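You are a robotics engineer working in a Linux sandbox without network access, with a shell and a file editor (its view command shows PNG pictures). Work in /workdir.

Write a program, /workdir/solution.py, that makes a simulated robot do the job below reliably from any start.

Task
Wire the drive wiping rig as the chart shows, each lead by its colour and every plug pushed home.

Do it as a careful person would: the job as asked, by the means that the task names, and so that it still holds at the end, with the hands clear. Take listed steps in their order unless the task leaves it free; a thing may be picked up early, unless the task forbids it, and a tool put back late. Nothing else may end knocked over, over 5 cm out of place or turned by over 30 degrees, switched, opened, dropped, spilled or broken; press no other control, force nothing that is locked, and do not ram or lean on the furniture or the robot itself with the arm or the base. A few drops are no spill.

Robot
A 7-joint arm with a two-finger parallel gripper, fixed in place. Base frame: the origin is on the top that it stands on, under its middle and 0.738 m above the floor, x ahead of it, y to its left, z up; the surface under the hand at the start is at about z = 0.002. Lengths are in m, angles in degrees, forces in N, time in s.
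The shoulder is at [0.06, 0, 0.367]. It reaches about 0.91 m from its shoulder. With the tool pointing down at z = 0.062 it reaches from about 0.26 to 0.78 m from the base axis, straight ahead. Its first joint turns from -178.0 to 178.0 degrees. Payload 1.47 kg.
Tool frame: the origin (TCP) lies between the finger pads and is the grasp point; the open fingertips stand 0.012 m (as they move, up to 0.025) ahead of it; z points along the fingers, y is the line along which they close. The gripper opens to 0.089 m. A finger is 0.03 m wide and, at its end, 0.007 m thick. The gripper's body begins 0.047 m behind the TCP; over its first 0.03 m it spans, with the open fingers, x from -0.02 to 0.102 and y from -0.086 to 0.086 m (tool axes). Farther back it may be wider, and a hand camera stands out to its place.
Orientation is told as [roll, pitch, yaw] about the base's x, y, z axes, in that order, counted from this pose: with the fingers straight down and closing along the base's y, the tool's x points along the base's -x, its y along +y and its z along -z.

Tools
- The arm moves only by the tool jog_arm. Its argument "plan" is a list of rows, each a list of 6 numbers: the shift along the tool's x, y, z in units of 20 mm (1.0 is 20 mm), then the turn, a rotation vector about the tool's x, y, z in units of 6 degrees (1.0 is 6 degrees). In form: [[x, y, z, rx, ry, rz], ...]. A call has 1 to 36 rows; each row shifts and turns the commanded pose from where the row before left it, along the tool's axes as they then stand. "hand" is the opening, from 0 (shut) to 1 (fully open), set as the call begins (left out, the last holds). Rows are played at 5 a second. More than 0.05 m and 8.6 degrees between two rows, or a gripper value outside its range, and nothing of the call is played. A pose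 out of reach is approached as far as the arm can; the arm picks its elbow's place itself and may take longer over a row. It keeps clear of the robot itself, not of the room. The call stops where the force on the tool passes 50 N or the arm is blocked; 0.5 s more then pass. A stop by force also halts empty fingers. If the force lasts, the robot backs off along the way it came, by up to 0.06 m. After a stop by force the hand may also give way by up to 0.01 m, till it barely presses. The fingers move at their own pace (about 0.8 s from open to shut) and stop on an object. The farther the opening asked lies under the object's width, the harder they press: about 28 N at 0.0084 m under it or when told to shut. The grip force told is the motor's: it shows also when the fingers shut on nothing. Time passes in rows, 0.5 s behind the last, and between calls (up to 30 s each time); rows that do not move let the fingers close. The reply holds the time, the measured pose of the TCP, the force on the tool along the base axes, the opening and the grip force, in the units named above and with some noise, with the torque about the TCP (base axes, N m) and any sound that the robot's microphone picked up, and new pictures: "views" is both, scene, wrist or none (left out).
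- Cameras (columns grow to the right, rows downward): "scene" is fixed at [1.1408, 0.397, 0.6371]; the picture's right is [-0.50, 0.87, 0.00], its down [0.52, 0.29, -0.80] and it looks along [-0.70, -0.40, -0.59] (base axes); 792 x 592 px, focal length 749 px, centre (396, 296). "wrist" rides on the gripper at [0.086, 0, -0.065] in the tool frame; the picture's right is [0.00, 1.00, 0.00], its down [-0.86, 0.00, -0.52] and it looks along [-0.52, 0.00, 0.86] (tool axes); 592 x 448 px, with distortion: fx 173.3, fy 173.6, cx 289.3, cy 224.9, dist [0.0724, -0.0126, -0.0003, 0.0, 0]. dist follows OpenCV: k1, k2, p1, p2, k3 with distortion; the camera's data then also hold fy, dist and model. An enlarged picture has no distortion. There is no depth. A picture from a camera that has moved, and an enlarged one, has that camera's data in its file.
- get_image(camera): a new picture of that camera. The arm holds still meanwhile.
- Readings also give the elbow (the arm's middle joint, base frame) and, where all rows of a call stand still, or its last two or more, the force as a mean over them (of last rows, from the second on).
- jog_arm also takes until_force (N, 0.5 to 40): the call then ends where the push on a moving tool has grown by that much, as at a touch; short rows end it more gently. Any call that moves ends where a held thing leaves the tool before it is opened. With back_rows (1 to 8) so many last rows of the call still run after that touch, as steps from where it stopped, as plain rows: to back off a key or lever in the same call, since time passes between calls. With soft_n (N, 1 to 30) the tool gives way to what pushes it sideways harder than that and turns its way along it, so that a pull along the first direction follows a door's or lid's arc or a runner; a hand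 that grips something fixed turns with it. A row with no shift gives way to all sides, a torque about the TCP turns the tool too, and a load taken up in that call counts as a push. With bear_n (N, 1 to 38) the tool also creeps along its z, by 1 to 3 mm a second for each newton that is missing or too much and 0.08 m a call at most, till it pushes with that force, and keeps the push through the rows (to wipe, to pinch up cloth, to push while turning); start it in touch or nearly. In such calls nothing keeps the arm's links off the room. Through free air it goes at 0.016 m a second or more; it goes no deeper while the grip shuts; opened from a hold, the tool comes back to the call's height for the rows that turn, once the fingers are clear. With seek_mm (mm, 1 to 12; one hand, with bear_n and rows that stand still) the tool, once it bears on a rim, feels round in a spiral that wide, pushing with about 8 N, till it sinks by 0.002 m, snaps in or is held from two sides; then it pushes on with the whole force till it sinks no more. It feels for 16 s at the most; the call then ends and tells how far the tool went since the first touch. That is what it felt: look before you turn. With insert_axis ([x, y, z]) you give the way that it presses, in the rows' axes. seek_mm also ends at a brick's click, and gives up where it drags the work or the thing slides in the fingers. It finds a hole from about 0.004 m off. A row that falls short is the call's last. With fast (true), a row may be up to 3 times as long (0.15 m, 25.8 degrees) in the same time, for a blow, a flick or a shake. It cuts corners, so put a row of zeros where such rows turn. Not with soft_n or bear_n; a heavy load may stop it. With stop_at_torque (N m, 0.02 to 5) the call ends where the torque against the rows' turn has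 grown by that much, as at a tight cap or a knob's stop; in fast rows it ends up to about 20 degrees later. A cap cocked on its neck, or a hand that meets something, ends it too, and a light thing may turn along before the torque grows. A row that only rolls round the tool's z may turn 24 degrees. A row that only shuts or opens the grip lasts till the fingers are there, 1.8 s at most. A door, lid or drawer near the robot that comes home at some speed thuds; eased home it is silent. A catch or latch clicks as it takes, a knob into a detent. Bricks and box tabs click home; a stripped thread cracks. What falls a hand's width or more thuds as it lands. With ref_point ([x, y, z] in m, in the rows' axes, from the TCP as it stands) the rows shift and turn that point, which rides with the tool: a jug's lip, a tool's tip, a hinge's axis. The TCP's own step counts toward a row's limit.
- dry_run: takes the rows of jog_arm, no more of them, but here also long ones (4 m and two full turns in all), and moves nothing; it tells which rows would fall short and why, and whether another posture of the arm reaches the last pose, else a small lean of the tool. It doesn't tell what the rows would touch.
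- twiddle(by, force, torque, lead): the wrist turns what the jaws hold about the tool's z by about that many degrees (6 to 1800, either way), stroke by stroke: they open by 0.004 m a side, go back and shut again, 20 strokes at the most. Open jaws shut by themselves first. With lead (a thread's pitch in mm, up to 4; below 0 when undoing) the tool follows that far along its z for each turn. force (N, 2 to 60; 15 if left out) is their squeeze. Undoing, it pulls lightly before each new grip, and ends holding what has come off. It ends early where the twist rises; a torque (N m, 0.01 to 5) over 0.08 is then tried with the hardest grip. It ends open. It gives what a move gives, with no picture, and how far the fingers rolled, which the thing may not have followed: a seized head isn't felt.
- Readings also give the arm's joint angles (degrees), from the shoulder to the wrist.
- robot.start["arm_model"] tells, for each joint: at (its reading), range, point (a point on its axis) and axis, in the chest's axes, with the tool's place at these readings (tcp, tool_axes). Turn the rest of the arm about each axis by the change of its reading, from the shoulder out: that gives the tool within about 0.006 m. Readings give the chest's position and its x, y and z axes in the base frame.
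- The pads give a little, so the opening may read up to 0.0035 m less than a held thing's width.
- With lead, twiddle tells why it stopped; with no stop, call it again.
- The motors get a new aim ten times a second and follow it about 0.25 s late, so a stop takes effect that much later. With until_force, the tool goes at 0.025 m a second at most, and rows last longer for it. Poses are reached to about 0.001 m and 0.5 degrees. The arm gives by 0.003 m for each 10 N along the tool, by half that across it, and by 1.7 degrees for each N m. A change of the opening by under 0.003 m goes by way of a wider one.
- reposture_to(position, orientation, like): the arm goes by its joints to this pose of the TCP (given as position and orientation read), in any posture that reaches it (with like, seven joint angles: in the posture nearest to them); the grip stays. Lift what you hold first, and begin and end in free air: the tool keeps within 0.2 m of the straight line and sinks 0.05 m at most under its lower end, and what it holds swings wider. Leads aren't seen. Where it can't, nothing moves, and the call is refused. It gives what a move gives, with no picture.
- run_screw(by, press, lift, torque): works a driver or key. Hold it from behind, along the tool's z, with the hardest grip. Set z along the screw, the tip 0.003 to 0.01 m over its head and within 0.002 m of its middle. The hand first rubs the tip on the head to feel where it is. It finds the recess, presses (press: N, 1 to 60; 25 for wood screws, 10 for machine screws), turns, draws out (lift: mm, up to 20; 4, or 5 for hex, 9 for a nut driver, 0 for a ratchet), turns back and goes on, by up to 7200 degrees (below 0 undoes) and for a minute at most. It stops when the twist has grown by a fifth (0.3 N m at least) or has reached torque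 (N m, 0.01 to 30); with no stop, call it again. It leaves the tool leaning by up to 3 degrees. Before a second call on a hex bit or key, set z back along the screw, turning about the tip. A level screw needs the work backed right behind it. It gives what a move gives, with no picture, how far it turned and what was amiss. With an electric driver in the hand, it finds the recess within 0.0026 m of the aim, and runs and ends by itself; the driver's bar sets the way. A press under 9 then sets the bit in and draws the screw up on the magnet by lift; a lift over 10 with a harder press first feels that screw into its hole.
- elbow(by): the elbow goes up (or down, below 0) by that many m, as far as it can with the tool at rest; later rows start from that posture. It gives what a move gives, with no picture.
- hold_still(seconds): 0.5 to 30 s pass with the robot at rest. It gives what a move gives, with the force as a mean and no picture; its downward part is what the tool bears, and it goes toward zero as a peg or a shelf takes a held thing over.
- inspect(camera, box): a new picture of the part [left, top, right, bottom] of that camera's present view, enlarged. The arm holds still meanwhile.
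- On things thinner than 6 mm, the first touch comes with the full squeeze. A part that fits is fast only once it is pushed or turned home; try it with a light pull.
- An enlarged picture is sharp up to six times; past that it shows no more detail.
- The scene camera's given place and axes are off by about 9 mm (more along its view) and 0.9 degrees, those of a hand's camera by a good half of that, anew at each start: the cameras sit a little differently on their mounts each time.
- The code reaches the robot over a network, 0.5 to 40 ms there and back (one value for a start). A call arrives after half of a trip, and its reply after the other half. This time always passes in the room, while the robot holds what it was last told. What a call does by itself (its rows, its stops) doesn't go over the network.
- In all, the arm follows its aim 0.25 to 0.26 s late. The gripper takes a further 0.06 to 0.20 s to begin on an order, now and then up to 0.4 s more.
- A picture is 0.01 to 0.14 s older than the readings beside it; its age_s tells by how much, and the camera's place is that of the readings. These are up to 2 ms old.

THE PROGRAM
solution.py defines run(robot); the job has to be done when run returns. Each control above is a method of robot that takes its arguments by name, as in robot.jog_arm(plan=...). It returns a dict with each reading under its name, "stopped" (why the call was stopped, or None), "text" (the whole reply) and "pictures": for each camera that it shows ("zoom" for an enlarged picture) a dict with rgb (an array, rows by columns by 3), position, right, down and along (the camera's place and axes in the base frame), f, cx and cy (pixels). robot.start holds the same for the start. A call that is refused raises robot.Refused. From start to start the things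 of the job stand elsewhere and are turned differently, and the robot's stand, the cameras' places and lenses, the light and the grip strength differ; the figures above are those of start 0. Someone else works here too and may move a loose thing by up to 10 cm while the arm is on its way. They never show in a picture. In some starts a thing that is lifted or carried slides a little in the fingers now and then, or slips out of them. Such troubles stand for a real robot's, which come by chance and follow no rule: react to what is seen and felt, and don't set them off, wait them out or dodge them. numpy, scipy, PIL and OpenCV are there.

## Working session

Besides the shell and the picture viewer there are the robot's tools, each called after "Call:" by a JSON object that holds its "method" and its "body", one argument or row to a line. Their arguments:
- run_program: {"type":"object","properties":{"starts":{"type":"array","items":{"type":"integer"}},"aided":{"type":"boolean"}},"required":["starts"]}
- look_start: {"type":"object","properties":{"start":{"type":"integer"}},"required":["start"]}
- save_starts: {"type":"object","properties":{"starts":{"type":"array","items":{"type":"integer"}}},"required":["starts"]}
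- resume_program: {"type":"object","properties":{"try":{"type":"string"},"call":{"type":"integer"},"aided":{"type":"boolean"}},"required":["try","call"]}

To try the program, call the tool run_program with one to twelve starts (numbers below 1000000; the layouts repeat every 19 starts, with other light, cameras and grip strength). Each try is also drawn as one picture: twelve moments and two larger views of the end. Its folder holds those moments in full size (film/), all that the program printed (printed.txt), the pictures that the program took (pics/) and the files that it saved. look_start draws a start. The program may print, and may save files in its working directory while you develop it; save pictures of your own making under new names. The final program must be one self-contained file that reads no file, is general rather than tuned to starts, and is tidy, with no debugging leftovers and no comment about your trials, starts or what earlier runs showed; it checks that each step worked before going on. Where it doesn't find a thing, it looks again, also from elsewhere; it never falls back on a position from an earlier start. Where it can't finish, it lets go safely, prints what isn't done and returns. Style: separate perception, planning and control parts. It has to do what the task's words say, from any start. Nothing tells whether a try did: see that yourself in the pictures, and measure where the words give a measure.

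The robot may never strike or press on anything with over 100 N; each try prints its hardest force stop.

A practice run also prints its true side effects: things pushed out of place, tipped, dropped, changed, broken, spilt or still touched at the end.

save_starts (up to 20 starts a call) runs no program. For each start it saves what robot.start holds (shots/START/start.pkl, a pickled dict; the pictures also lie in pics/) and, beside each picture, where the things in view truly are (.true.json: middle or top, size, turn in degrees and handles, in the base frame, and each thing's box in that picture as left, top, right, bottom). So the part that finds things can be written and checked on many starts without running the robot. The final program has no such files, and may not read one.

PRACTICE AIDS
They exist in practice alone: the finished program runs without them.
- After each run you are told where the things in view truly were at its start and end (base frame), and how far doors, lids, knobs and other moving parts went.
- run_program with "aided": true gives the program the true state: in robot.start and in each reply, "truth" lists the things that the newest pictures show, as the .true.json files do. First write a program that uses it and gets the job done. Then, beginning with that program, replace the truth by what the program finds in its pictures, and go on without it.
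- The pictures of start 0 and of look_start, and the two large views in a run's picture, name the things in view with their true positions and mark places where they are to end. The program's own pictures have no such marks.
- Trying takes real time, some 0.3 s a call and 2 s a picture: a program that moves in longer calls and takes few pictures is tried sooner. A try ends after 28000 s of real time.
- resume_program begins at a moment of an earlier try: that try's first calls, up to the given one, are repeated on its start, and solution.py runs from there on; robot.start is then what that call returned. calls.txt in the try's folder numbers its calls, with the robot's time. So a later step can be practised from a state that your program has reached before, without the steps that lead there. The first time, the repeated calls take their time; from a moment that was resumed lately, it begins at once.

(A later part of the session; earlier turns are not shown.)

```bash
    for effort, place, swing in sorted(options, key=lambda option: option[0]):
        if effort >= best[0]:
            break
        cost = effort + awkwardness(bench, room, plug.at(place, swing @ plug.axes))
        release = Grip(place + swing @ (grip.position - plug.place), swing @ grip.axes, grip.gap)
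        if cost < best[0] and can_reach(rig, release):
            best = (cost, release)
    return best[1]


def cable_grip(bench, colour, place, towards):
    """A pinch on a free piece of cable near a place, best astride the bearing towards; or None."""
    found = bench.cable_at(colour, place)
    if found is None:
        return None
    middle, bearing = found
    points, colours, _ = bench.clutter(middle, 0.03)
    x, y, _ = np.abs((points - middle) @ turn(UP, bearing)).T
    if ((x < 0.019) & (y < 0.018) & ((colours != colour) | (y > 0.0065))).sum() > 5:
        return None
    if any(np.linalg.norm(middle - plug.place) < 0.08 for plug in bench.seated):
        return None
    if np.cos(bearing - towards) < 0:
        bearing += np.pi
    for back in (0, 10, -10):
        for heading in (bearing, bearing + np.pi):
            axes = tool_axes(heading, back)
            ends = np.r_[middle[:2], bench.rig.table_z + 0.015 * abs(axes[2, 0])]
            grip = Grip(ends - FINGER_END * axes[:, 2], axes, 0.017)
            if can_reach(bench.rig, grip):
                return grip
    return None


def plan_tow(bench, plug):
    """A pinch on a plug's cable and the pull that draws the plug to a better place; or None."""
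    rig, room = bench.rig, room_map(bench, plug.colour)
    best, tried = (np.inf, None), 0
    for length, place in bench.follow(plug.colour, plug.place):
        to_plug = plug.place - place
        towards = np.arctan2(to_plug[1], to_plug[0])
        grip = cable_grip(bench, plug.colour, place, towards) if length > 0.035 else None
        if grip is None:
            continue
        for way in np.radians(np.arange(0, 360, 20)):
            for pull in (0.05, 0.08, 0.11, 0.15, 0.2, 0.25):
                end = place + pull * unit(way)
                trail = plug.place - end
                heading = np.arctan2(trail[1], trail[0])
                lag = 0.6 * length + 0.4 * np.linalg.norm(to_plug)
                moved = np.linalg.norm(trail) - lag
                if moved < 0.035 or not 0.09 < rig.local(end)[1] < 0.29:
                    continue
                if any(np.linalg.norm(mate.place - end) > 0.38 - length
                       for mate in bench.seated if mate.colour == plug.colour):
                    continue
                cost = pull + 0.5 * length + 0.06 * abs(wrap(heading - rig.heading))
                if cost < best[0]:
                    cost += awkwardness(bench, room, plug.at(end + lag * unit(heading), turn(UP, heading)))
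                if cost < best[0] and can_reach(rig, Grip(grip.position + end - place, grip.axes, grip.gap)):
                    best = (cost, (grip, end - place))
        tried += 1
        if tried >= 6 and best[1] is not None:
            break
    return best[1]


def seat(rig, index, colour, proud=0.0):
    """A plug in a socket, standing out of its home position by proud."""
    return Plug(colour, SOCKET_KIND[index], rig.socket(index) + (PLUG_HALF + proud) * rig.out,
                turn(UP, rig.heading))


def insertion_pose(rig, index, held, proud):
    """The tool pose that puts a plug (held: its pose in the tool's frame) in line with a socket.

    A round plug may roll, which lets the hand lean to a socket at the end of its reach.
    """
    home = seat(rig, index, held.colour)
    for roll in (0, 3, 6, 9, 12, 16, 20) if held.kind == "power" else (0,):
        axes = home.axes @ turn([1, 0, 0], np.radians(roll)) @ held.axes.T
        position = home.place - axes @ held.place
        if spare_reach(position, axes) > 0.025:
            break
    return position + proud * rig.out, axes


def choose_plug(bench, chart, filled, setbacks):
    """The loose plug to deal with next and its socket, or None if the map shows none.

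    Leads with sockets close together go first, as the long ones end up lying across the
    others. A plug that is covered waits, since what covers it may still be moved.
    """
    rig, options = bench.rig, []
    for colour in sorted(set(chart)):
        sockets = [i for i, name in enumerate(chart) if name == colour]
        empty = [i for i in sockets if i not in filled]
        plugs = bench.plugs(colour, SOCKET_KIND[sockets[0]])[:len(empty)] if empty else []
        plugs.sort(key=lambda plug: rig.local(plug.place)[0])
        for plug, index in zip(plugs, empty):
            cost = np.ptp(SOCKET_S[sockets]) + 0.3 * abs(SOCKET_S[sockets].mean()) + 0.04 * setbacks[colour]
            cost += sum(0.02 * np.linalg.norm(mate.place - rig.socket(index)) for mate in plugs if mate is not plug)
            plan = plan_plug_grip(bench, plug)
            floor = floor_beside(bench, plug)
            if floor is None or floor > rig.table_z + 0.01:
                cost += 0.5
            elif plan is None or not plan[1]:
                cost += 0.02 if plan is None else 0.01
            options.append((cost, plug, index))
    return min(options, key=lambda option: option[0])[1:] if options else None


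def plan_path(rig, start, goal, gap, height):
    """Tool poses that lead up, across at a safe height and down to a goal, the way round that the wrist allows."""
    headings = [heading_of(axes) for _, axes in (start, goal)]
    swing = wrap(headings[1] - headings[0])
    wrist = wrist_angle(start[0], headings[0]) - wrist_angle(goal[0], headings[1])
    swing += 2 * np.pi * round((wrist - swing) / (2 * np.pi))
    leans = [turn(UP, -heading) @ axes for heading, (_, axes) in zip(headings, (start, goal))]
    tilt = Rotation.from_matrix(leans[0].T @ leans[1]).as_rotvec()
    for level in (height, 0.13, 0.16):
        first, last = (np.r_[position[:2], max(position[2], level)] for position, _ in (start, goal))
        across = [(first + share * (last - first),
                   turn(UP, headings[0] + share * swing) @ leans[0] @ Rotation.from_rotvec(share * tilt).as_matrix())
                  for share in np.linspace(0, 1, 9)]
        if all(hand_is_clear(rig, *pose, gap) for pose in across):
            break
    return across[::4] + [goal]


EOF
cat > src/e_arm.py <<'EOF'
# ======================================================================================
# Control
# ======================================================================================
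class Setback(Exception):
    """A step did not work; the robot lets go, looks again and goes on from what it sees."""


class Arm:
    """The robot's controls in terms of (position, axes) poses in the base frame."""

    def __init__(self, robot):
        self.robot = robot
        self.mount = np.zeros(7)
        self.lens = robot.start["pictures"]["wrist"]
        self._note(robot.start)
        self.aim = self.pose
        given = View(self.lens)
        self.camera_place = self.axes.T @ (given.position - self.position)
        self.camera_axes = self.axes.T @ given.axes

    @property
    def pose(self):
        return self.position, self.axes

    def _note(self, reply):
        self.position = np.array(reply["position"])
        self.axes = Rotation.from_euler("xyz", reply["orientation"], degrees=True).as_matrix() @ TOOL_DOWN
        self.force = np.array(reply.get("mean force", reply["contact_force"]))
        self.gap = reply["finger_gap"]
        self.stopped = reply["stopped"]
        self.heard = str(reply.get("heard") or "")

    def move(self, *poses, step=0.04, rest=0, gap=None, **options):
        """Go straight through the poses, then rest for some rows; tells whether nothing stopped the arm."""
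        rows = []
        position, axes = self.aim
        for goal, goal_axes in poses:
            twist = Rotation.from_matrix(axes.T @ goal_axes).as_rotvec()
            count = int(np.ceil(max(np.linalg.norm(goal - position) / step,
                                    np.linalg.norm(twist) / np.radians(8)) - 1e-4))
            for _ in range(count):
                rows.append(np.r_[axes.T @ (goal - position) / 0.02, np.degrees(twist) / 6] / count)
                axes = axes @ Rotation.from_rotvec(twist / count).as_matrix()
            position = np.array(goal, float)
        rows += [np.zeros(6)] * max(rest, not rows)
        if gap is not None:
            options["hand"] = float(np.clip(gap / 0.089, 0, 1))
        heard = ""
        for first in range(0, len(rows), 36):
            self._note(self.robot.jog_arm(plan=np.array(rows[first:first + 36]).tolist(), **options))
            heard += self.heard
            if self.stopped:
                break
        self.heard = heard
        self._track(position, axes)
        return not self.stopped

    def _track(self, position, axes):
        """Keep count of the commanded pose, from which the next rows start."""
        if self.stopped:
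            share = 1.0
        elif np.linalg.norm(self.force) > 2.5:
            share = 0.0
        else:
            share = 0.4 if np.linalg.norm(self.position - position) < 0.003 else 1.0
        twist = Rotation.from_matrix(axes.T @ self.axes).as_rotvec()
        self.aim = (position + share * (self.position - position),
                    axes @ Rotation.from_rotvec(share * twist).as_matrix())

    def shift(self, by, **options):
        return self.move((self.aim[0] + by, self.aim[1]), **options)

    def is_at(self, pose, within):
        twist = Rotation.from_matrix(self.axes.T @ pose[1]).magnitude()
        return np.linalg.norm(self.position - pose[0]) < within and twist < 20 * within

    def settle(self, pose, within=0.001):
        """Go to a near pose and correct what is left of the error."""
        for _ in range(3):
            if not self.move(pose, step=0.012, rest=1) or self.is_at(pose, within):
                break
        if self.stopped or not self.is_at(pose, 0.004):
            raise Setback("the hand did not get to its place")

    def take_posture(self, position, axes):
        """Reach a pose in free air with the elbow up and the wrist well inside its range."""
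        angles = Rotation.from_matrix(axes @ TOOL_DOWN).as_euler("xyz", degrees=True)
        bearing = np.degrees(np.arctan2(position[1], position[0] - SHOULDER[0]))
        like = [bearing, 0, 0, 120, 0, 60, np.degrees(wrist_angle(position, heading_of(axes)))]
        self._note(self.robot.reposture_to(position=position.tolist(), orientation=angles.tolist(),
                                           like=[float(angle) for angle in like]))
        self.aim = self.pose

    def camera_at(self, place, axes):
        """The tool pose with these axes that puts the hand camera at a place."""
        return place - axes @ self.camera_place, axes

    def look(self, points):
        """An enlarged picture from the hand that holds these points."""
        right, down, along = (self.axes @ self.camera_axes).T
        place = self.position + self.axes @ self.camera_place
        now = View(dict(self.lens, position=place, right=right, down=down, along=along), self.mount)
        size = np.array(now.rgb.shape[1::-1])
        pixels = now.project(points)
        low = np.clip(pixels.min(axis=0), 0, size - 40)
        high = np.clip(pixels.max(axis=0), low + 40, size)
        reply = self.robot.inspect(camera="wrist", box=[int(value) for value in (*low, *high)])
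        fingers = [self.position + block((-0.016, 0.016), (side * self.gap / 2, side * (self.gap / 2 + 0.018)),
                                         (-0.035, FINGER_END)) @ self.axes.T for side in (-1, 1)]
        return View(dict(reply["pictures"]["zoom"], position=place), self.mount, fingers)


EOF
cat > src/f_job.py <<'EOF'
IN_TOOL = (np.zeros(3), np.eye(3))
CARRY_HEIGHT = 0.095
WIDE_OPEN = 0.089


class Job:
    """The steps of the wiring, each checked before the next one."""

    def __init__(self, robot):
        self.robot = robot
        self.arm = Arm(robot)
        self.rig = None
        self.chart = None
        self.filled = set()
        self.setbacks = dict.fromkeys(COLOURS, 0)

    def travel(self, goal, height=CARRY_HEIGHT, **options):
        arm = self.arm
        path = plan_path(self.rig, arm.aim, goal, max(arm.gap, options.get("gap") or 0), height)
        if not arm.move(*path, rest=1, **options) or not arm.is_at(goal, 0.008):
            raise Setback("the hand was stopped on its way")

    # ---- getting to know the rig ------------------------------------------------------
    def find_row(self):
        """Find the boxes and bring the hand camera round in front of them."""
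        arm = self.arm
        rough = find_rig([View(self.robot.start["pictures"]["scene"])])
        over = rough.point(-0.05, 0.15, 0.36)
        arm.move((np.r_[arm.position[:2], 0.36], arm.axes), (over, arm.axes), gap=WIDE_OPEN)
        arm.take_posture(over, tool_axes(rough.heading))
        arm.move(arm.camera_at(rough.point(0, 0.23, 0.18), tool_axes(rough.heading, 32)), rest=2)
        view = arm.look(rough.corners((-0.29, 0.29), (0.0,), (0, 0.07)))
        self.rig = match_row(view, rough)
        return view

    def calibrate(self, first_view):
        """Fit the row's place and the camera's mount to the sockets as seen from several sides."""
        arm, sightings = self.arm, []

        def sight(view, reach):
            pixels = [(index, spot_socket(view, self.rig, index, reach)) for index in range(len(SOCKET_S))]
            sightings.extend((view.picture, index, pixel) for index, pixel in pixels if pixel is not None)
            self.rig, arm.mount, miss = adjust(sightings, self.rig, arm.mount)
            print('cal', len(sightings), (self.rig.params * 1000).round(1), (arm.mount * 1000).round(1), round(miss, 2)) #DEV
            return miss

        sight(first_view, 0.005)
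        for s, swing, back, side in ((0.13, 20, 20, 15), (0.05, -25, 25, 0), (-0.14, -20, 15, -12), (-0.05, 25, 5, 0)):
            axes = tool_axes(self.rig.heading + np.radians(swing), back, side)
            place = self.rig.point(s, 0, SOCKET_Z) - 0.2 * axes @ arm.camera_axes[:, 2]
            arm.move(arm.camera_at(place, axes), rest=2)
            sight(arm.look(self.rig.corners((s - 0.11, s + 0.11), (0,), (0.02, 0.055))), 0.008)
        self.travel((self.rig.point(0, 0.05, 0.065), tool_axes(self.rig.heading)))
        miss = sight(arm.look(self.rig.corners((-0.05, 0.05), (0,), (0.02, 0.055))), 0.004)
        return len(sightings) >= 16 and miss < 0.6

    def study_chart(self):
        for s, d, back in ((0, 0.2, 55), (-0.06, 0.26, 60), (0.06, 0.16, 50)):
            self.travel(self.arm.camera_at(self.rig.point(s, d, 0.22), tool_axes(self.rig.heading, back)), height=0.16)
            self.chart = read_chart(self.arm.look(self.rig.corners((-0.33, 0.33), (-0.27,), (0.1, 0.27))), self.rig)
            if self.chart:
                return True
        return False

    # ---- looking at the leads ---------------------------------------------------------
    def survey(self, stations=((-0.14, 0.22), (0.16, 0.22))):
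        """A new map of the leads, from above these (s, d) places."""
        rig, arm = self.rig, self.arm
        bench = Bench(rig, [seat(rig, index, self.chart[index]) for index in self.filled])
        for s, d in sorted(stations, key=lambda station: abs(station[0] - rig.local(arm.position)[0])):
            self.travel(arm.camera_at(rig.point(s, d, 0.3), tool_axes(rig.heading)), step=0.048, gap=0.03)
            bench.add(arm.look(rig.corners((s - 0.25, s + 0.25), (d - 0.3, d + 0.1), (0,))))
        return bench

    def sight_plug(self, plug, views, bench):
        """Measure a lying plug in these close views."""
        leeway = (0.01, 0.01, 0.004, 0.01, 0.02 if len(views) == 1 else 0.15, 0.3)
        fitted, agreed = fit_plug(plug, views, leeway)
        if agreed < 0.7 and len(views) == 1:
            for other in bench.plugs(plug.colour, plug.kind):
                if np.linalg.norm(other.place - plug.place) < 0.03:
                    fitted, agreed = max((fitted, agreed), fit_plug(other, views, leeway), key=lambda fit: fit[1])
        dev_plug('sight', fitted, agreed) #DEV
        if agreed < 0.5:
            raise Setback(f"the {plug.colour} plug is not where it was seen")
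        return fitted

    def sight_held(self, held):
        """Measure how the plug now sits between the fingers."""
        arm = self.arm
        if abs(arm.gap - held.width) > 0.004:
            raise Setback(f"the {held.colour} plug has left the fingers")
        expected = held.carried(IN_TOOL, arm.pose)
        view = arm.look(expected.corners(0.012))
        fitted, agreed = fit_plug(expected, [view], (0.003, 0.001, 0.003, 0.005, 0.05, 0.01))
        dev_plug('expected', expected, 0); dev_plug('held', fitted, agreed) #DEV
        if agreed < 0.5:
            return None
        if np.abs(fitted.corners() - expected.corners()).max() < 0.0015:
            return held
        return between_fingers(fitted, arm.pose)

    # ---- handling ---------------------------------------------------------------------
    def close_in(self, bench, plug):
        """Come down over a plug, measuring it on the way. Gives the plug and the grip's plan."""
        arm, views = self.arm, []
        plan = plan_plug_grip(bench, plug)
        for height in (0.075, 0.024):
            if plan is None:
                break
            grip = plan[0]
            if views and Rotation.from_matrix(arm.axes.T @ grip.axes).magnitude() < 0.5:
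                arm.move(grip.above(0.075), grip.above(height), step=0.03, rest=1)
            else:
                self.travel(grip.above(height), gap=grip.gap)
            views.append(arm.look(plug.corners(0.035 if not views else 0.012)))
            if len(views) == 1:
                bench.add(views[0])
            plug = self.sight_plug(plug, views, bench)
            plan = plan_plug_grip(bench, plug)
        return plug, plan

    def grasp(self, plug, grip):
        """Lower the fingers beside a plug and shut them on it."""
        arm = self.arm
        arm.settle(grip.above(0.019))
        if not arm.move(grip.above(), step=0.005, until_force=5):
            arm.shift(0.001 * UP)
            if arm.position[2] > grip.position[2] + 0.007:
                raise Setback(f"something lies under the fingers beside the {plug.colour} plug")
        arm.move(rest=3, gap=0.0)
        if arm.gap < 0.011:
            raise Setback(f"the fingers missed the {plug.colour} plug")

    def lay_down(self, release):
        """Carry what is held to a release pose, set it down there and lift the open hand off."""
        arm = self.arm
        self.travel(release.above(0.015), step=0.025)
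        arm.move(release.above(0.0005), step=0.005, until_force=4)
        self.let_go(release.gap)

    def let_go(self, gap):
        arm = self.arm
        arm.move(rest=2, gap=gap)
        arm.shift(max(CARRY_HEIGHT - arm.position[2], 0.01) * UP, step=0.02)

    def tow(self, bench, plug):
        """Draw a plug that is covered or out of reach to a better place by its cable."""
        arm = self.arm
        plan = plan_tow(bench, plug)
        if plan is None:
            raise Setback(f"no way to get hold of the {plug.colour} lead")
        grip, pull = plan
        print('tow', (self.rig.local(grip.position) * 1000).round(), (pull * 1000).round()) #DEV
        self.travel(grip.above(0.075), gap=grip.gap)
        place = grip.position + FINGER_END * grip.axes[:, 2]
        bench.add(arm.look(place + block((-0.05, 0.05), (-0.05, 0.05), (0,))))
        grip = cable_grip(bench, plug.colour, place + PLUG_HEIGHT / 2 * UP, heading_of(grip.axes))
        if grip is None:
            raise Setback(f"the {plug.colour} cable does not lie free where it was seen")
        self.travel(grip.above(0.014))
        arm.move(grip.above(-0.004), step=0.003, until_force=3)
        arm.shift(0.0004 * UP)
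        arm.move(rest=3, gap=0.0)
        arm.shift(0.008 * UP)
        arm.shift(pull, step=0.015, until_force=7)
        self.let_go(grip.gap)

    def push_home(self, index, held, force):
        """Feel for the socket and push; tells whether the plug snapped in or holds against a light pull."""
        arm, rig = self.arm, self.rig
        inward = arm.axes.T @ -rig.out
        arm.move(rest=3, bear_n=force, seek_mm=5, insert_axis=inward.tolist())
        snapped = "snap" in arm.heard or "click" in arm.heard
        arm.aim = arm.pose
        proud = rig.local(held.carried(IN_TOOL, arm.pose).place)[1] - PLUG_HALF
        dev_plug('pushed', held.carried(IN_TOOL, arm.pose), proud * 1000) #DEV
        if snapped or proud > 0.002:
            return snapped
        before = arm.position
        held_back = not arm.shift(0.008 * rig.out, step=0.001, until_force=3)
        arm.aim = arm.pose
        return held_back and (arm.position - before) @ rig.out < 0.0015

    def insert(self, index, held):
        """Bring the held plug to its socket and push it home; tells whether that worked."""
        arm, rig = self.arm, self.rig
        self.travel(insertion_pose(rig, index, held, TIP_LENGTH + 0.012), step=0.025)
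        for force in (17, 22, 26):
            held = self.sight_held(held)
            if held is None or not fit_to_insert(held):
                return False
            arm.settle(insertion_pose(rig, index, held, TIP_LENGTH + 0.003), 0.0008)
            if self.push_home(index, held, force):
                self.let_go(held.width + 0.008)
                self.filled.add(index)
                return True
            arm.shift(0.018 * rig.out, step=0.005)
            arm.settle(insertion_pose(rig, index, held, TIP_LENGTH + 0.010), 0.002)
        return False

    def wire(self, bench, plug, index):
        """One step towards getting a loose plug into its socket."""
        arm = self.arm
        plug, plan = self.close_in(bench, plug)
        if plan is None:
            return self.tow(bench, plug)
        grip, true_grip = plan
        self.grasp(plug, grip)
        grip = Grip(*arm.pose, grip.gap)
        square = abs(arm.gap - plug.width) < 0.0015
        print('grip', true_grip, square) #DEV
        if not (true_grip and square and self.insert(index, between_fingers(plug, arm.pose))):
            self.lay_down(plan_lay_down(bench, plug, grip))

    def recover(self):
        """After a setback: set down whatever is still held, and lift the hand clear."""
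        arm = self.arm
        self.let_go(max(arm.gap, 0.026))

    def wire_all(self):
        for _ in range(40):
            bench = self.survey()
            choice = choose_plug(bench, self.chart, self.filled, self.setbacks)
            dev_bench(bench, choice) #DEV
            if choice is None:
                break
            plug, index = choice
            try:
                self.wire(bench, plug, index)
            except Setback as setback:
                print(f"Setback: {setback}.")
                self.recover()
            if index not in self.filled:
                self.setbacks[plug.colour] += 1
            if sum(self.setbacks.values()) > 10: break #DEV


def run(robot):
    job = Job(robot)
    job.calibrate(job.find_row())
    NOTES.update(rig=job.rig.params, mount=job.arm.mount, camera_place=job.arm.camera_place) #DEV
    job.study_chart()
    print(job.chart)
    job.wire_all()
    print('RESULT', sorted(job.filled), job.setbacks)
EOF
python3 - <<'EOF'
s=open('/workdir/src/d_plan.py').read()
s=s.replace('''def insertion_pose(''','''def between_fingers(plug, pose):
    """A gripped plug's pose in the tool's frame; the fingers centre it and set it square."""
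    local = plug.carried(pose, IN_TOOL)
    pitch = np.arctan2(local.axes[2, 0], -local.axes[0, 0])
    return plug.at(local.place * [1, 0, 1], TOOL_DOWN @ turn([0, 1, 0], pitch))


def fit_to_insert(held):
    """Whether a plug sits deep enough in the fingers, and stands out far enough in front of them."""
    fingers = (block((-0.015, 0.015), (0,), (-0.005, FINGER_END)) - held.place) @ held.axes
    ends = fingers[fingers[:, 2].argsort()[:2]]
    return (0.004 < fingers[:, 0].max() < PLUG_HALF - 0.0005 and ends[:, 2].mean() < 0.003
            and -held.axes[2, 2] > np.cos(np.radians(22)))


def insertion_pose(''')
open('/workdir/src/d_plan.py','w').write(s)
s=open('/workdir/src/f_job.py').read().replace("IN_TOOL = (np.zeros(3), np.eye(3))\n","")
open('/workdir/src/f_job.py','w').write(s)
s=open('/workdir/src/a_head.py').read().replace("TOOL_DOWN = np.diag([-1.0, 1.0, -1.0])\n","TOOL_DOWN = np.diag([-1.0, 1.0, -1.0])\nIN_TOOL = (np.zeros(3), np.eye(3))                 # the tool's pose in its own frame\n")
open('/workdir/src/a_head.py','w').write(s)
s=open('/workdir/src/z_dev.py').read()
s=s.replace("_run = run","""def dev_plug(tag, p, a):
    msg = f'{tag} {p.colour} {(p.place*1000).round(1)} h{np.degrees(p.heading):.0f} pitch{np.degrees(np.arcsin(p.axes[2,0])):.1f} a{a:.2f}'
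    T = [t for t in (SPY.truth or []) if t['name'] == p.colour + ' lead plug']
    if T and tag != 'pushed':
        c = p.place + p.axes[:, 0] * (0.005 if p.kind == 'power' else 0.0045)
        t = min(T, key=lambda t: np.linalg.norm(t['centre'] - c))
        msg += f" | err {((c - t['centre']) @ turn(UP, p.heading) * 1000).round(1)} h{t['yaw'] + 90} tilt{t['tilt']}"
    print(msg)
PAINT = dict(red=(255,0,0), yellow=(255,220,0), green=(0,200,0), blue=(40,90,255), white=(255,255,255))
def dev_bench(b, choice):
    im = np.zeros(b.detail.shape + (3,), np.uint8); im[b.detail > 0] = 70
    for c, m in b.masks.items(): im[m] = PAINT[c]
    for p in list(b.seated) + ([choice[0]] if choice else []):
        r0, c0 = b.cells(p.place); r1, c1 = b.cells(p.place + 0.035 * p.axes[:, 0]); cv2.arrowedLine(im, (int(c0), int(r0)), (int(c1), int(r1)), (255, 0, 255), 2, tipLength=.2)
    im = im[:540][::-1, :, ::-1].copy(); cv2.putText(im, str(SPY.n), (400, 500), 0, 1.5, (255, 255, 255), 2)
    cv2.imwrite(f'map_{SPY.n:03d}.png', im)
    if choice: print('STEP', choice[0].colour, choice[1], (b.rig.local(choice[0].place) * 1000).round(), 'phi', np.degrees(wrap(choice[0].heading - b.rig.heading)).round())
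_run = run""").replace("('move', 'look', 'run', '_run')","('move', 'look', 'run', '_run', 'shift')").replace(" g{r['finger_gap']*1000:.1f}\""," g{r['finger_gap']*1000:.1f} j{r['joint angles'][2]:.0f},{r['joint angles'][6]:.0f}\"")
open('/workdir/src/z_dev.py','w').write(s)
EOF
cat > build.sh <<'EOF'
#!/bin/bash
cd /workdir
if [ "$1" = final ]; then cat src/[a-f]_*.py | grep -v '#DEV' > solution.py; else cat src/[a-f]_*.py $2 src/z_dev.py > solution.py; fi
python3 -m py_compile solution.py
EOF
chmod +x build.sh; ./build.sh
cat > t6.py <<'EOF'
from off import *
chart=['white', 'blue', 'white', 'yellow', 'red', 'red', 'blue', 'green', 'green', 'yellow']
for run in ('007_start1','007_start3','007_start10','007_start15'):
    D=load(run); rig=Rig(*D['notes']['rig']); b=Bench(rig,[]); t0=time.time()
    for n in [e['n'] for e in D['log'] if e['name']=='inspect'][7:9]: b.add(view_of(D,n))
    p,i=choose_plug(b,chart,set(),dict.fromkeys(COLOURS,0)); print(run,p.colour,i,round(time.time()-t0,1))
    for c in COLOURS:
        for p in b.plugs(c,KIND[c]):
            t0=time.time(); pl=plan_plug_grip(b,p); s=''
            if pl is None:
                t=plan_tow(b,p); s='tow '+(str((rig.local(t[0].position).round(3),(rig.local(t[1]+rig.origin)).round(3))) if t else 'None')
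            elif not pl[1]: s='reloc '+str(rig.local(plan_lay_down(b,p,pl[0]).position).round(3))
            else:
                h=between_fingers(p,pl[0].above()); assert fit_to_insert(h)
                if pl[0].axes[2,2]>-0.999 or pl[0].position[2]>0.030: s=f'direct {pl[0].axes[:,2].round(2)} {h.place.round(4)}'
            if s: print('  ',c,rig.local(p.place).round(3),s,round(time.time()-t0,1))
    print(insertion_pose(rig,9,h,0), [(q.round(3),round(heading_of(a),2)) for q,a in plan_path(rig,pl[0].above(),insertion_pose(rig,9,h,0.02),0.015,0.095)][2])
EOF
python3 t6.py
```

```text
007_start1 red 4 2.2
   green [ 0.371 -0.041  0.009] tow (array([0.3  , 0.157, 0.029]), array([-0.241,  0.065,  0.   ])) 0.6
   green [ 0.295 -0.052  0.009] tow (array([0.281, 0.022, 0.029]), array([-0.086,  0.123,  0.   ])) 0.3
   white [-0.205  0.207  0.009] direct [ 0.  0. -1.] [-0.004 -0.     0.023] 0.0
   white [-0.13   0.191  0.009] direct [ 0.  0. -1.] [-0.004 -0.     0.023] 0.0
(array([ 0.46353528, -0.52214879,  0.06051171]), array([[ 0.70666444,  0.70754885,  0.        ],
       [ 0.70754885, -0.70666444,  0.        ],
       [ 0.        ,  0.        , -1.        ]])) (array([ 0.478, -0.508,  0.095]), np.float64(-2.36))
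007_start3 red 5 2.0
   green [0.355 0.055 0.008] tow (array([0.288, 0.251, 0.028]), array([-0.2, -0. ,  0. ])) 0.6
   white [-0.284  0.143  0.008] tow (array([-0.256,  0.219,  0.028]), array([ 0.103, -0.038,  0.   ])) 0.3
   white [-0.211  0.118  0.008] tow (array([-0.171,  0.203,  0.025]), array([0.084, 0.071, 0.   ])) 0.4Traceback (most recent call last):
  File "/workdir/t6.py", line 17, in <module>
    print(insertion_pose(rig,9,h,0), [(q.round(3),round(heading_of(a),2)) for q,a in plan_path(rig,pl[0].above(),insertion_pose(rig,9,h,0.02),0.015,0.095)][2])
                                                                                                   ~~^^^
TypeError: 'NoneType' object is not subscriptable
```

```bash
cd /workdir && ls && cat build.sh && wc -l src/* && cat src/a_head.py src/b_rig.py
```

```text
__pycache__
ba0.py
build.sh
cal0.pkl
devlib.py
mont.py
off.py
pics
runs
shots
solution.py
src
start0
t1.py
t2.py
t3.py
t4.py
t5.py
t6.py
v
#!/bin/bash
cd /workdir
if [ "$1" = final ]; then cat src/[a-f]_*.py | grep -v '#DEV' > solution.py; else cat src/[a-f]_*.py $2 src/z_dev.py > solution.py; fi
python3 -m py_compile solution.py
   74 src/a_head.py
  218 src/b_rig.py
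  251 src/c_plug.py
  276 src/d_plan.py
  112 src/e_arm.py
  245 src/f_job.py
   17 src/gather.py
   57 src/z_dev.py
 1250 total
"""Wire the drive wiping rig as its chart shows.

The program finds the row of boxes, calibrates the hand camera on the sockets, reads the
chart, and then takes one plug after the other to its socket and pushes it in till it snaps.
Lengths are in metres and angles in radians unless a name says otherwise.
"""
import cv2
import numpy as np
from scipy import ndimage
from scipy.optimize import least_squares
from scipy.spatial.transform import Rotation

# ======================================================================================
# The shapes of the things and of the robot
# ======================================================================================
UP = np.array([0.0, 0.0, 1.0])
TABLE_Z = 0.002

# The rig's own axes: s runs along the row from the blue dock to the green one, d points
# out of the faces that carry the sockets.
SOCKET_S = np.array([-0.220, -0.176, -0.106, -0.068, -0.030, 0.030, 0.068, 0.106, 0.176, 0.220])
SOCKET_KIND = ("power", "data", "power", "power", "power", "power", "data", "data", "data", "power")
SOCKET_Z = TABLE_Z + 0.036
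BOX_TOP = TABLE_Z + 0.058
BOX_DEPTH = 0.108
ROW_HALF = 0.249
DOCK_S = 0.198

# A plug's axes: x towards its tip, z up as it lies flat; its place is the middle of its body.
COLOURS = ("red", "yellow", "green", "blue", "white")
PLUG_WIDTH = {"power": 0.015, "data": 0.018}
PLUG_HEIGHT = 0.015
PLUG_HALF = 0.016
TIP_LENGTH = 0.010
BOOT_LENGTH = 0.010
CABLE_WIDTH = 0.004

STAND_LOW = np.array([-0.14, -0.135, 0.06])        # the plate that carries the arm
STAND_HIGH = np.array([0.145, 0.22, 0.10])
SHOULDER = np.array([0.06, 0.0, 0.367])
FINGER_END = 0.025                                 # ahead of the TCP, at small openings
TOOL_DOWN = np.diag([-1.0, 1.0, -1.0])
IN_TOOL = (np.zeros(3), np.eye(3))                 # the tool's pose in its own frame


def unit(angle):
    """The level unit vector with this bearing."""
    return np.array([np.cos(angle), np.sin(angle), 0.0])


def wrap(angle):
    return (angle + np.pi) % (2 * np.pi) - np.pi


def turn(axis, angle):
    return Rotation.from_rotvec(np.asarray(axis, float) * angle).as_matrix()


def tool_axes(heading, back=0.0, side=0.0):
    """Fingers down astride a bearing with the camera behind them; back and side lean the hand (degrees)."""
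    return (turn(UP, heading) @ turn([1, 0, 0], np.radians(side)) @ turn([0, 1, 0], -np.radians(back))
            @ TOOL_DOWN)


def heading_of(axes):
    """The bearing that a tool with these axes stands astride."""
    return np.arctan2(-axes[0, 1], axes[1, 1])


def block(x, y, z):
    """All points that these values of x, y and z span."""
    return np.stack(np.meshgrid(x, y, z), axis=-1).reshape(-1, 3)


# ======================================================================================
# Perception
# ======================================================================================
class View:
    """A picture with the camera that took it; mount corrects that camera's given pose."""

    def __init__(self, picture, mount=np.zeros(7), fingers=()):
        self.picture = picture
        self.fingers = fingers
        self.rgb = np.ascontiguousarray(picture["rgb"], dtype=np.uint8)
        axes = np.stack([picture["right"], picture["down"], picture["along"]], axis=1)
        self.position = np.asarray(picture["position"]) + axes @ mount[:3]
        self.axes = axes @ Rotation.from_rotvec(mount[3:6]).as_matrix()
        self.focal = np.array([picture["f"], picture.get("fy", picture["f"])]) * (1 + mount[6])
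        self.centre = np.array([picture["cx"], picture["cy"]])
        self.dist = picture.get("dist", (0.0, 0.0))

    def project(self, points):
        """Pixels of base-frame points; those beside or behind the camera go far off the picture."""
        local = (np.asarray(points) - self.position) @ self.axes
        flat = local[..., :2] / np.maximum(local[..., 2:], 1e-6)
        r2 = np.minimum((flat ** 2).sum(-1, keepdims=True), 5.0)
        pixels = self.centre + self.focal * flat * (1 + self.dist[0] * r2 + self.dist[1] * r2 ** 2)
        return np.clip(pixels, -1e4, 1e4)

    def shows(self, points, margin=0):
        pixels = self.project(points)
        size = np.array(self.rgb.shape[1::-1])
        return np.all((pixels >= margin) & (pixels <= size - 1 - margin), axis=-1)

    def sample(self, points):
        """The colours seen at a grid of points, black where the picture ends."""
        pixels = self.project(points).astype(np.float32)
        return cv2.remap(self.rgb, pixels[..., 0], pixels[..., 1], cv2.INTER_LINEAR)


class Rig:
    """Where the row of boxes stands."""

    def __init__(self, x, y, bearing, socket_z=SOCKET_Z):
        self.params = np.array([x, y, bearing, socket_z])
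        self.origin = np.array([x, y, 0.0])
        self.along = unit(bearing)
        self.out = unit(bearing + np.pi / 2)
        self.heading = wrap(bearing - np.pi / 2)      # the way a plug points as it goes in
        self.socket_z = socket_z
        self.table_z = socket_z - (SOCKET_Z - TABLE_Z)

    def point(self, s, d, z):
        s, d, z = (np.asarray(v, float)[..., None] for v in (s, d, z))
        return self.origin + s * self.along + d * self.out + z * UP

    def local(self, points):
        return (np.asarray(points) - self.origin) @ np.stack([self.along, self.out, UP], axis=1)

    def corners(self, s, d, z):
        return self.point(*np.meshgrid(s, d, z)).reshape(-1, 3)

    def socket(self, index):
        return self.point(SOCKET_S[index], 0.0, self.socket_z)


def hue_masks(rgb):
    """Masks of the four strong colours in a picture."""
    hue, sat, val = cv2.split(cv2.cvtColor(np.float32(rgb) / 255, cv2.COLOR_RGB2HSV))
    lit = val > 0.12
    return {"red": lit & (sat > 0.42) & ((hue < 14) | (hue > 335)),
            "yellow": lit & (sat > 0.5) & (hue > 38) & (hue < 68),
            "green": lit & (sat > 0.3) & (hue > 90) & (hue < 165),
            "blue": lit & (sat > 0.4) & (hue > 195) & (hue < 245)}


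def find_rig(views):
    """Rough place of the row from the tops of its two docks, or None."""
    cell, half = 0.005, 1.0
    ticks = np.arange(-half, half + cell / 2, cell)
    x, y = np.meshgrid(ticks, ticks)
    grid = np.stack([x, y, np.full_like(x, BOX_TOP)], axis=-1)
    masks = [hue_masks(view.sample(grid)) for view in views]
    seen = np.maximum(sum(view.shows(grid).astype(np.float32) for view in views), 1)
    share = {c: sum(m[c].astype(np.float32) for m in masks) / seen for c in ("green", "blue")}
    middle, apart = len(ticks) // 2, round(DOCK_S / cell)
    best = (0.35, None)
    for degrees in range(-180, 180):
        warp = cv2.getRotationMatrix2D((middle, middle), degrees, 1.0)
        fits = []
        for colour, shift in (("green", -apart), ("blue", apart)):
            turned = cv2.warpAffine(share[colour], warp, x.shape)
            fit = cv2.blur(turned, (21, 17)) - 0.5 * cv2.blur(turned, (31, 27))
            fits.append(np.roll(np.maximum(fit, 0), shift, axis=1))
        score = np.sqrt(fits[0] * fits[1])
        row, column = np.unravel_index(score.argmax(), score.shape)
        if score[row, column] > best[0]:
            bearing = np.radians(degrees)
            front = ticks[column] * unit(bearing) + (ticks[row] + 0.035) * unit(bearing + np.pi / 2)
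            best = (score[row, column], Rig(front[0], front[1], bearing))
    return best[1]


def darkness(rgb, scale):
    """How much darker each pixel is than the face around it (scale: pixels along the row)."""
    level = np.log(np.float32(rgb).max(axis=-1) + 8)
    return cv2.morphologyEx(level, cv2.MORPH_CLOSE, np.ones((1, scale), np.uint8)) - level


def match_row(view, rough):
    """Refine the row's place by the pattern of its ten sockets and their labels, or None."""
    s, z = np.meshgrid(np.arange(-320, 321) / 1000, np.arange(-8, 23) / 1000)
    inner = np.abs(s[0]) <= 0.24
    beside = np.abs(s[:, inner, None] - SOCKET_S)
    widths = np.array([0.0065 if kind == "data" else 0.003 for kind in SOCKET_KIND])
    holes = (beside <= widths).any(axis=-1) & (np.abs(z[:, inner]) <= 0.003)
    labels = (beside <= 0.013).any(axis=-1) & (np.abs(z[:, inner] - 0.016) <= 0.005)
    pattern = cv2.GaussianBlur(np.float32(holes + 0.7 * labels), (0, 0), 1.2)
    best = (0.3, None)
    for swing in np.radians(np.arange(-6, 6.1, 0.5)):
        for d in np.arange(-0.06, 0.061, 0.002):
            rig = Rig(*rough.point(0, d, 0)[:2], rough.params[2] + swing)
            dark = darkness(view.sample(rig.point(s, 0, SOCKET_Z + z)), 31)
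            scores = cv2.matchTemplate(dark, pattern, cv2.TM_CCOEFF_NORMED)[0]
            if scores.max() > best[0]:
                shift = s[0, scores.argmax()] - s[0, inner][0]
                best = (scores.max(), Rig(*rig.point(shift, 0, 0)[:2], rig.params[2]))
    print('row score', best[0]) #DEV
    return best[1]


def peak(scores):
    """Column and row of the maximum to a part of a pixel, or None if it lies on the border."""
    v, u = np.unravel_index(scores.argmax(), scores.shape)
    if not (0 < u < scores.shape[1] - 1 and 0 < v < scores.shape[0] - 1):
        return None
    return np.array([at + (c - a) / (2 * (2 * b - a - c) + 1e-9)
                     for at, (a, b, c) in ((u, scores[v, u - 1:u + 2]), (v, scores[v - 1:v + 2, u]))])


def spot_socket(view, rig, index, reach):
    """The pixel of an empty socket's middle, sought this far round its expected place, or None."""
    cell = 0.00015
    pad = round(reach / cell)
    s, z = np.meshgrid(np.arange(-62 - pad, 63 + pad) * cell, np.arange(-40 - pad, 41 + pad) * cell)
    patch = rig.point(SOCKET_S[index] + s, 0, rig.socket_z + z)
    if not view.shows(patch[pad:-pad, pad:-pad]).all():
        return None
    if SOCKET_KIND[index] == "power":
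        outside = np.hypot(s, z) - 0.0034
    else:
        outside = np.maximum(np.abs(s) - 0.0066, np.abs(z) - 0.0029)
    rim = (np.tanh(outside / 0.0003) * np.exp(-(outside / 0.0012) ** 2))[pad:-pad, pad:-pad]
    rim = np.where(rim > 0, rim / rim[rim > 0].sum(), rim / -rim[rim < 0].sum())
    grey = np.float32(view.sample(patch)).mean(axis=-1)
    scores = cv2.matchTemplate(grey / (np.median(grey) + 1), np.float32(rim), cv2.TM_CCORR)
    found = peak(scores)
    if found is None or scores.max() < 0.2:
        return None
    ds, dz = (found - pad) * cell
    return view.project(rig.point(SOCKET_S[index] + ds, 0, rig.socket_z + dz))


def adjust(sightings, rig, mount):
    """Fit the row's place and the hand camera's mount to (picture, socket, pixel) sightings."""
    leeway = np.array([0.005, 0.005, 0.008, 0.01, 0.01, 0.01, 0.01])

    def errors(x):
        trial = Rig(*x[:4])
        misses = [(View(picture, x[4:]).project(trial.socket(index)) - pixel) / 0.3
                  for picture, index, pixel in sightings]
        return np.concatenate(misses + [x[4:] / leeway, [(x[3] - SOCKET_Z) / 0.002]])

    fit = least_squares(errors, np.r_[rig.params, mount], loss="soft_l1", f_scale=2.0, x_scale=0.001)
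    return Rig(*fit.x[:4]), fit.x[4:], 0.3 * np.median(np.abs(fit.fun))


def block_corners(mask):
    """Corners of the largest solid block in a mask, clockwise from the top left, or None."""
    solid = cv2.morphologyEx(np.uint8(mask), cv2.MORPH_CLOSE, np.ones((13, 13), np.uint8))
    solid = cv2.morphologyEx(np.uint8(ndimage.binary_fill_holes(solid)), cv2.MORPH_OPEN,
                             np.ones((41, 41), np.uint8))
    labels, count = ndimage.label(solid)
    if not count:
        return None
    pixels = np.argwhere(labels == np.bincount(labels[labels > 0]).argmax())[:, ::-1]
    return np.array([pixels[(pixels @ way).argmax()] for way in ((-1, -1), (1, -1), (1, 1), (-1, 1))])


def read_chart(view, rig):
    """The colour that the chart gives each socket, or None if it can't be read for sure."""
    s, rise = np.meshgrid(np.arange(400, -400, -1) / 1000, np.arange(360, 100, -1) / 1000)
    flat = view.sample(rig.point(s, -0.16 - 0.47 * rise, 0.88 * rise))
    masks = hue_masks(flat)
    blocks = [block_corners(masks[colour]) for colour in ("green", "blue")]
    if any(block is None for block in blocks):
        return None
    # The chart draws the row to scale; here in its own millimetres, down from the blocks' foot.
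    drawn = [(x + dx, y) for x in (-193, 112) for dx, y in ((0, -87), (81, -87), (81, 0), (0, 0))]
    warp, _ = cv2.findHomography(np.float32(drawn), np.float32(np.vstack(blocks)))
    if warp is None:
        return None

    def colours(places):
        pixels = cv2.perspectiveTransform(np.float32([places]), warp)
        return np.float32(cv2.remap(cv2.medianBlur(flat, 5), pixels[..., 0], pixels[..., 1], cv2.INTER_LINEAR))

    paper = np.median(colours([(x, 16) for x in (-110, 0, 110, -153, 153)])[0], axis=0)
    dots = colours([(-772 * place, -14) for place in SOCKET_S]) / np.maximum(paper, 1) * 200
    found = hue_masks(dots)
    found["white"] = dots.min(axis=-1) > 160
    names = [[colour for colour, mask in found.items() if mask[0, i]] for i in range(len(SOCKET_S))]
    if any(len(name) != 1 for name in names):
        return None
    chart = [name[0] for name in names]
    for colour in set(chart):
        kinds = [kind for kind, name in zip(SOCKET_KIND, chart) if name == colour]
        if len(kinds) != 2 or kinds[0] != kinds[1]:
            return None
    return chart
```

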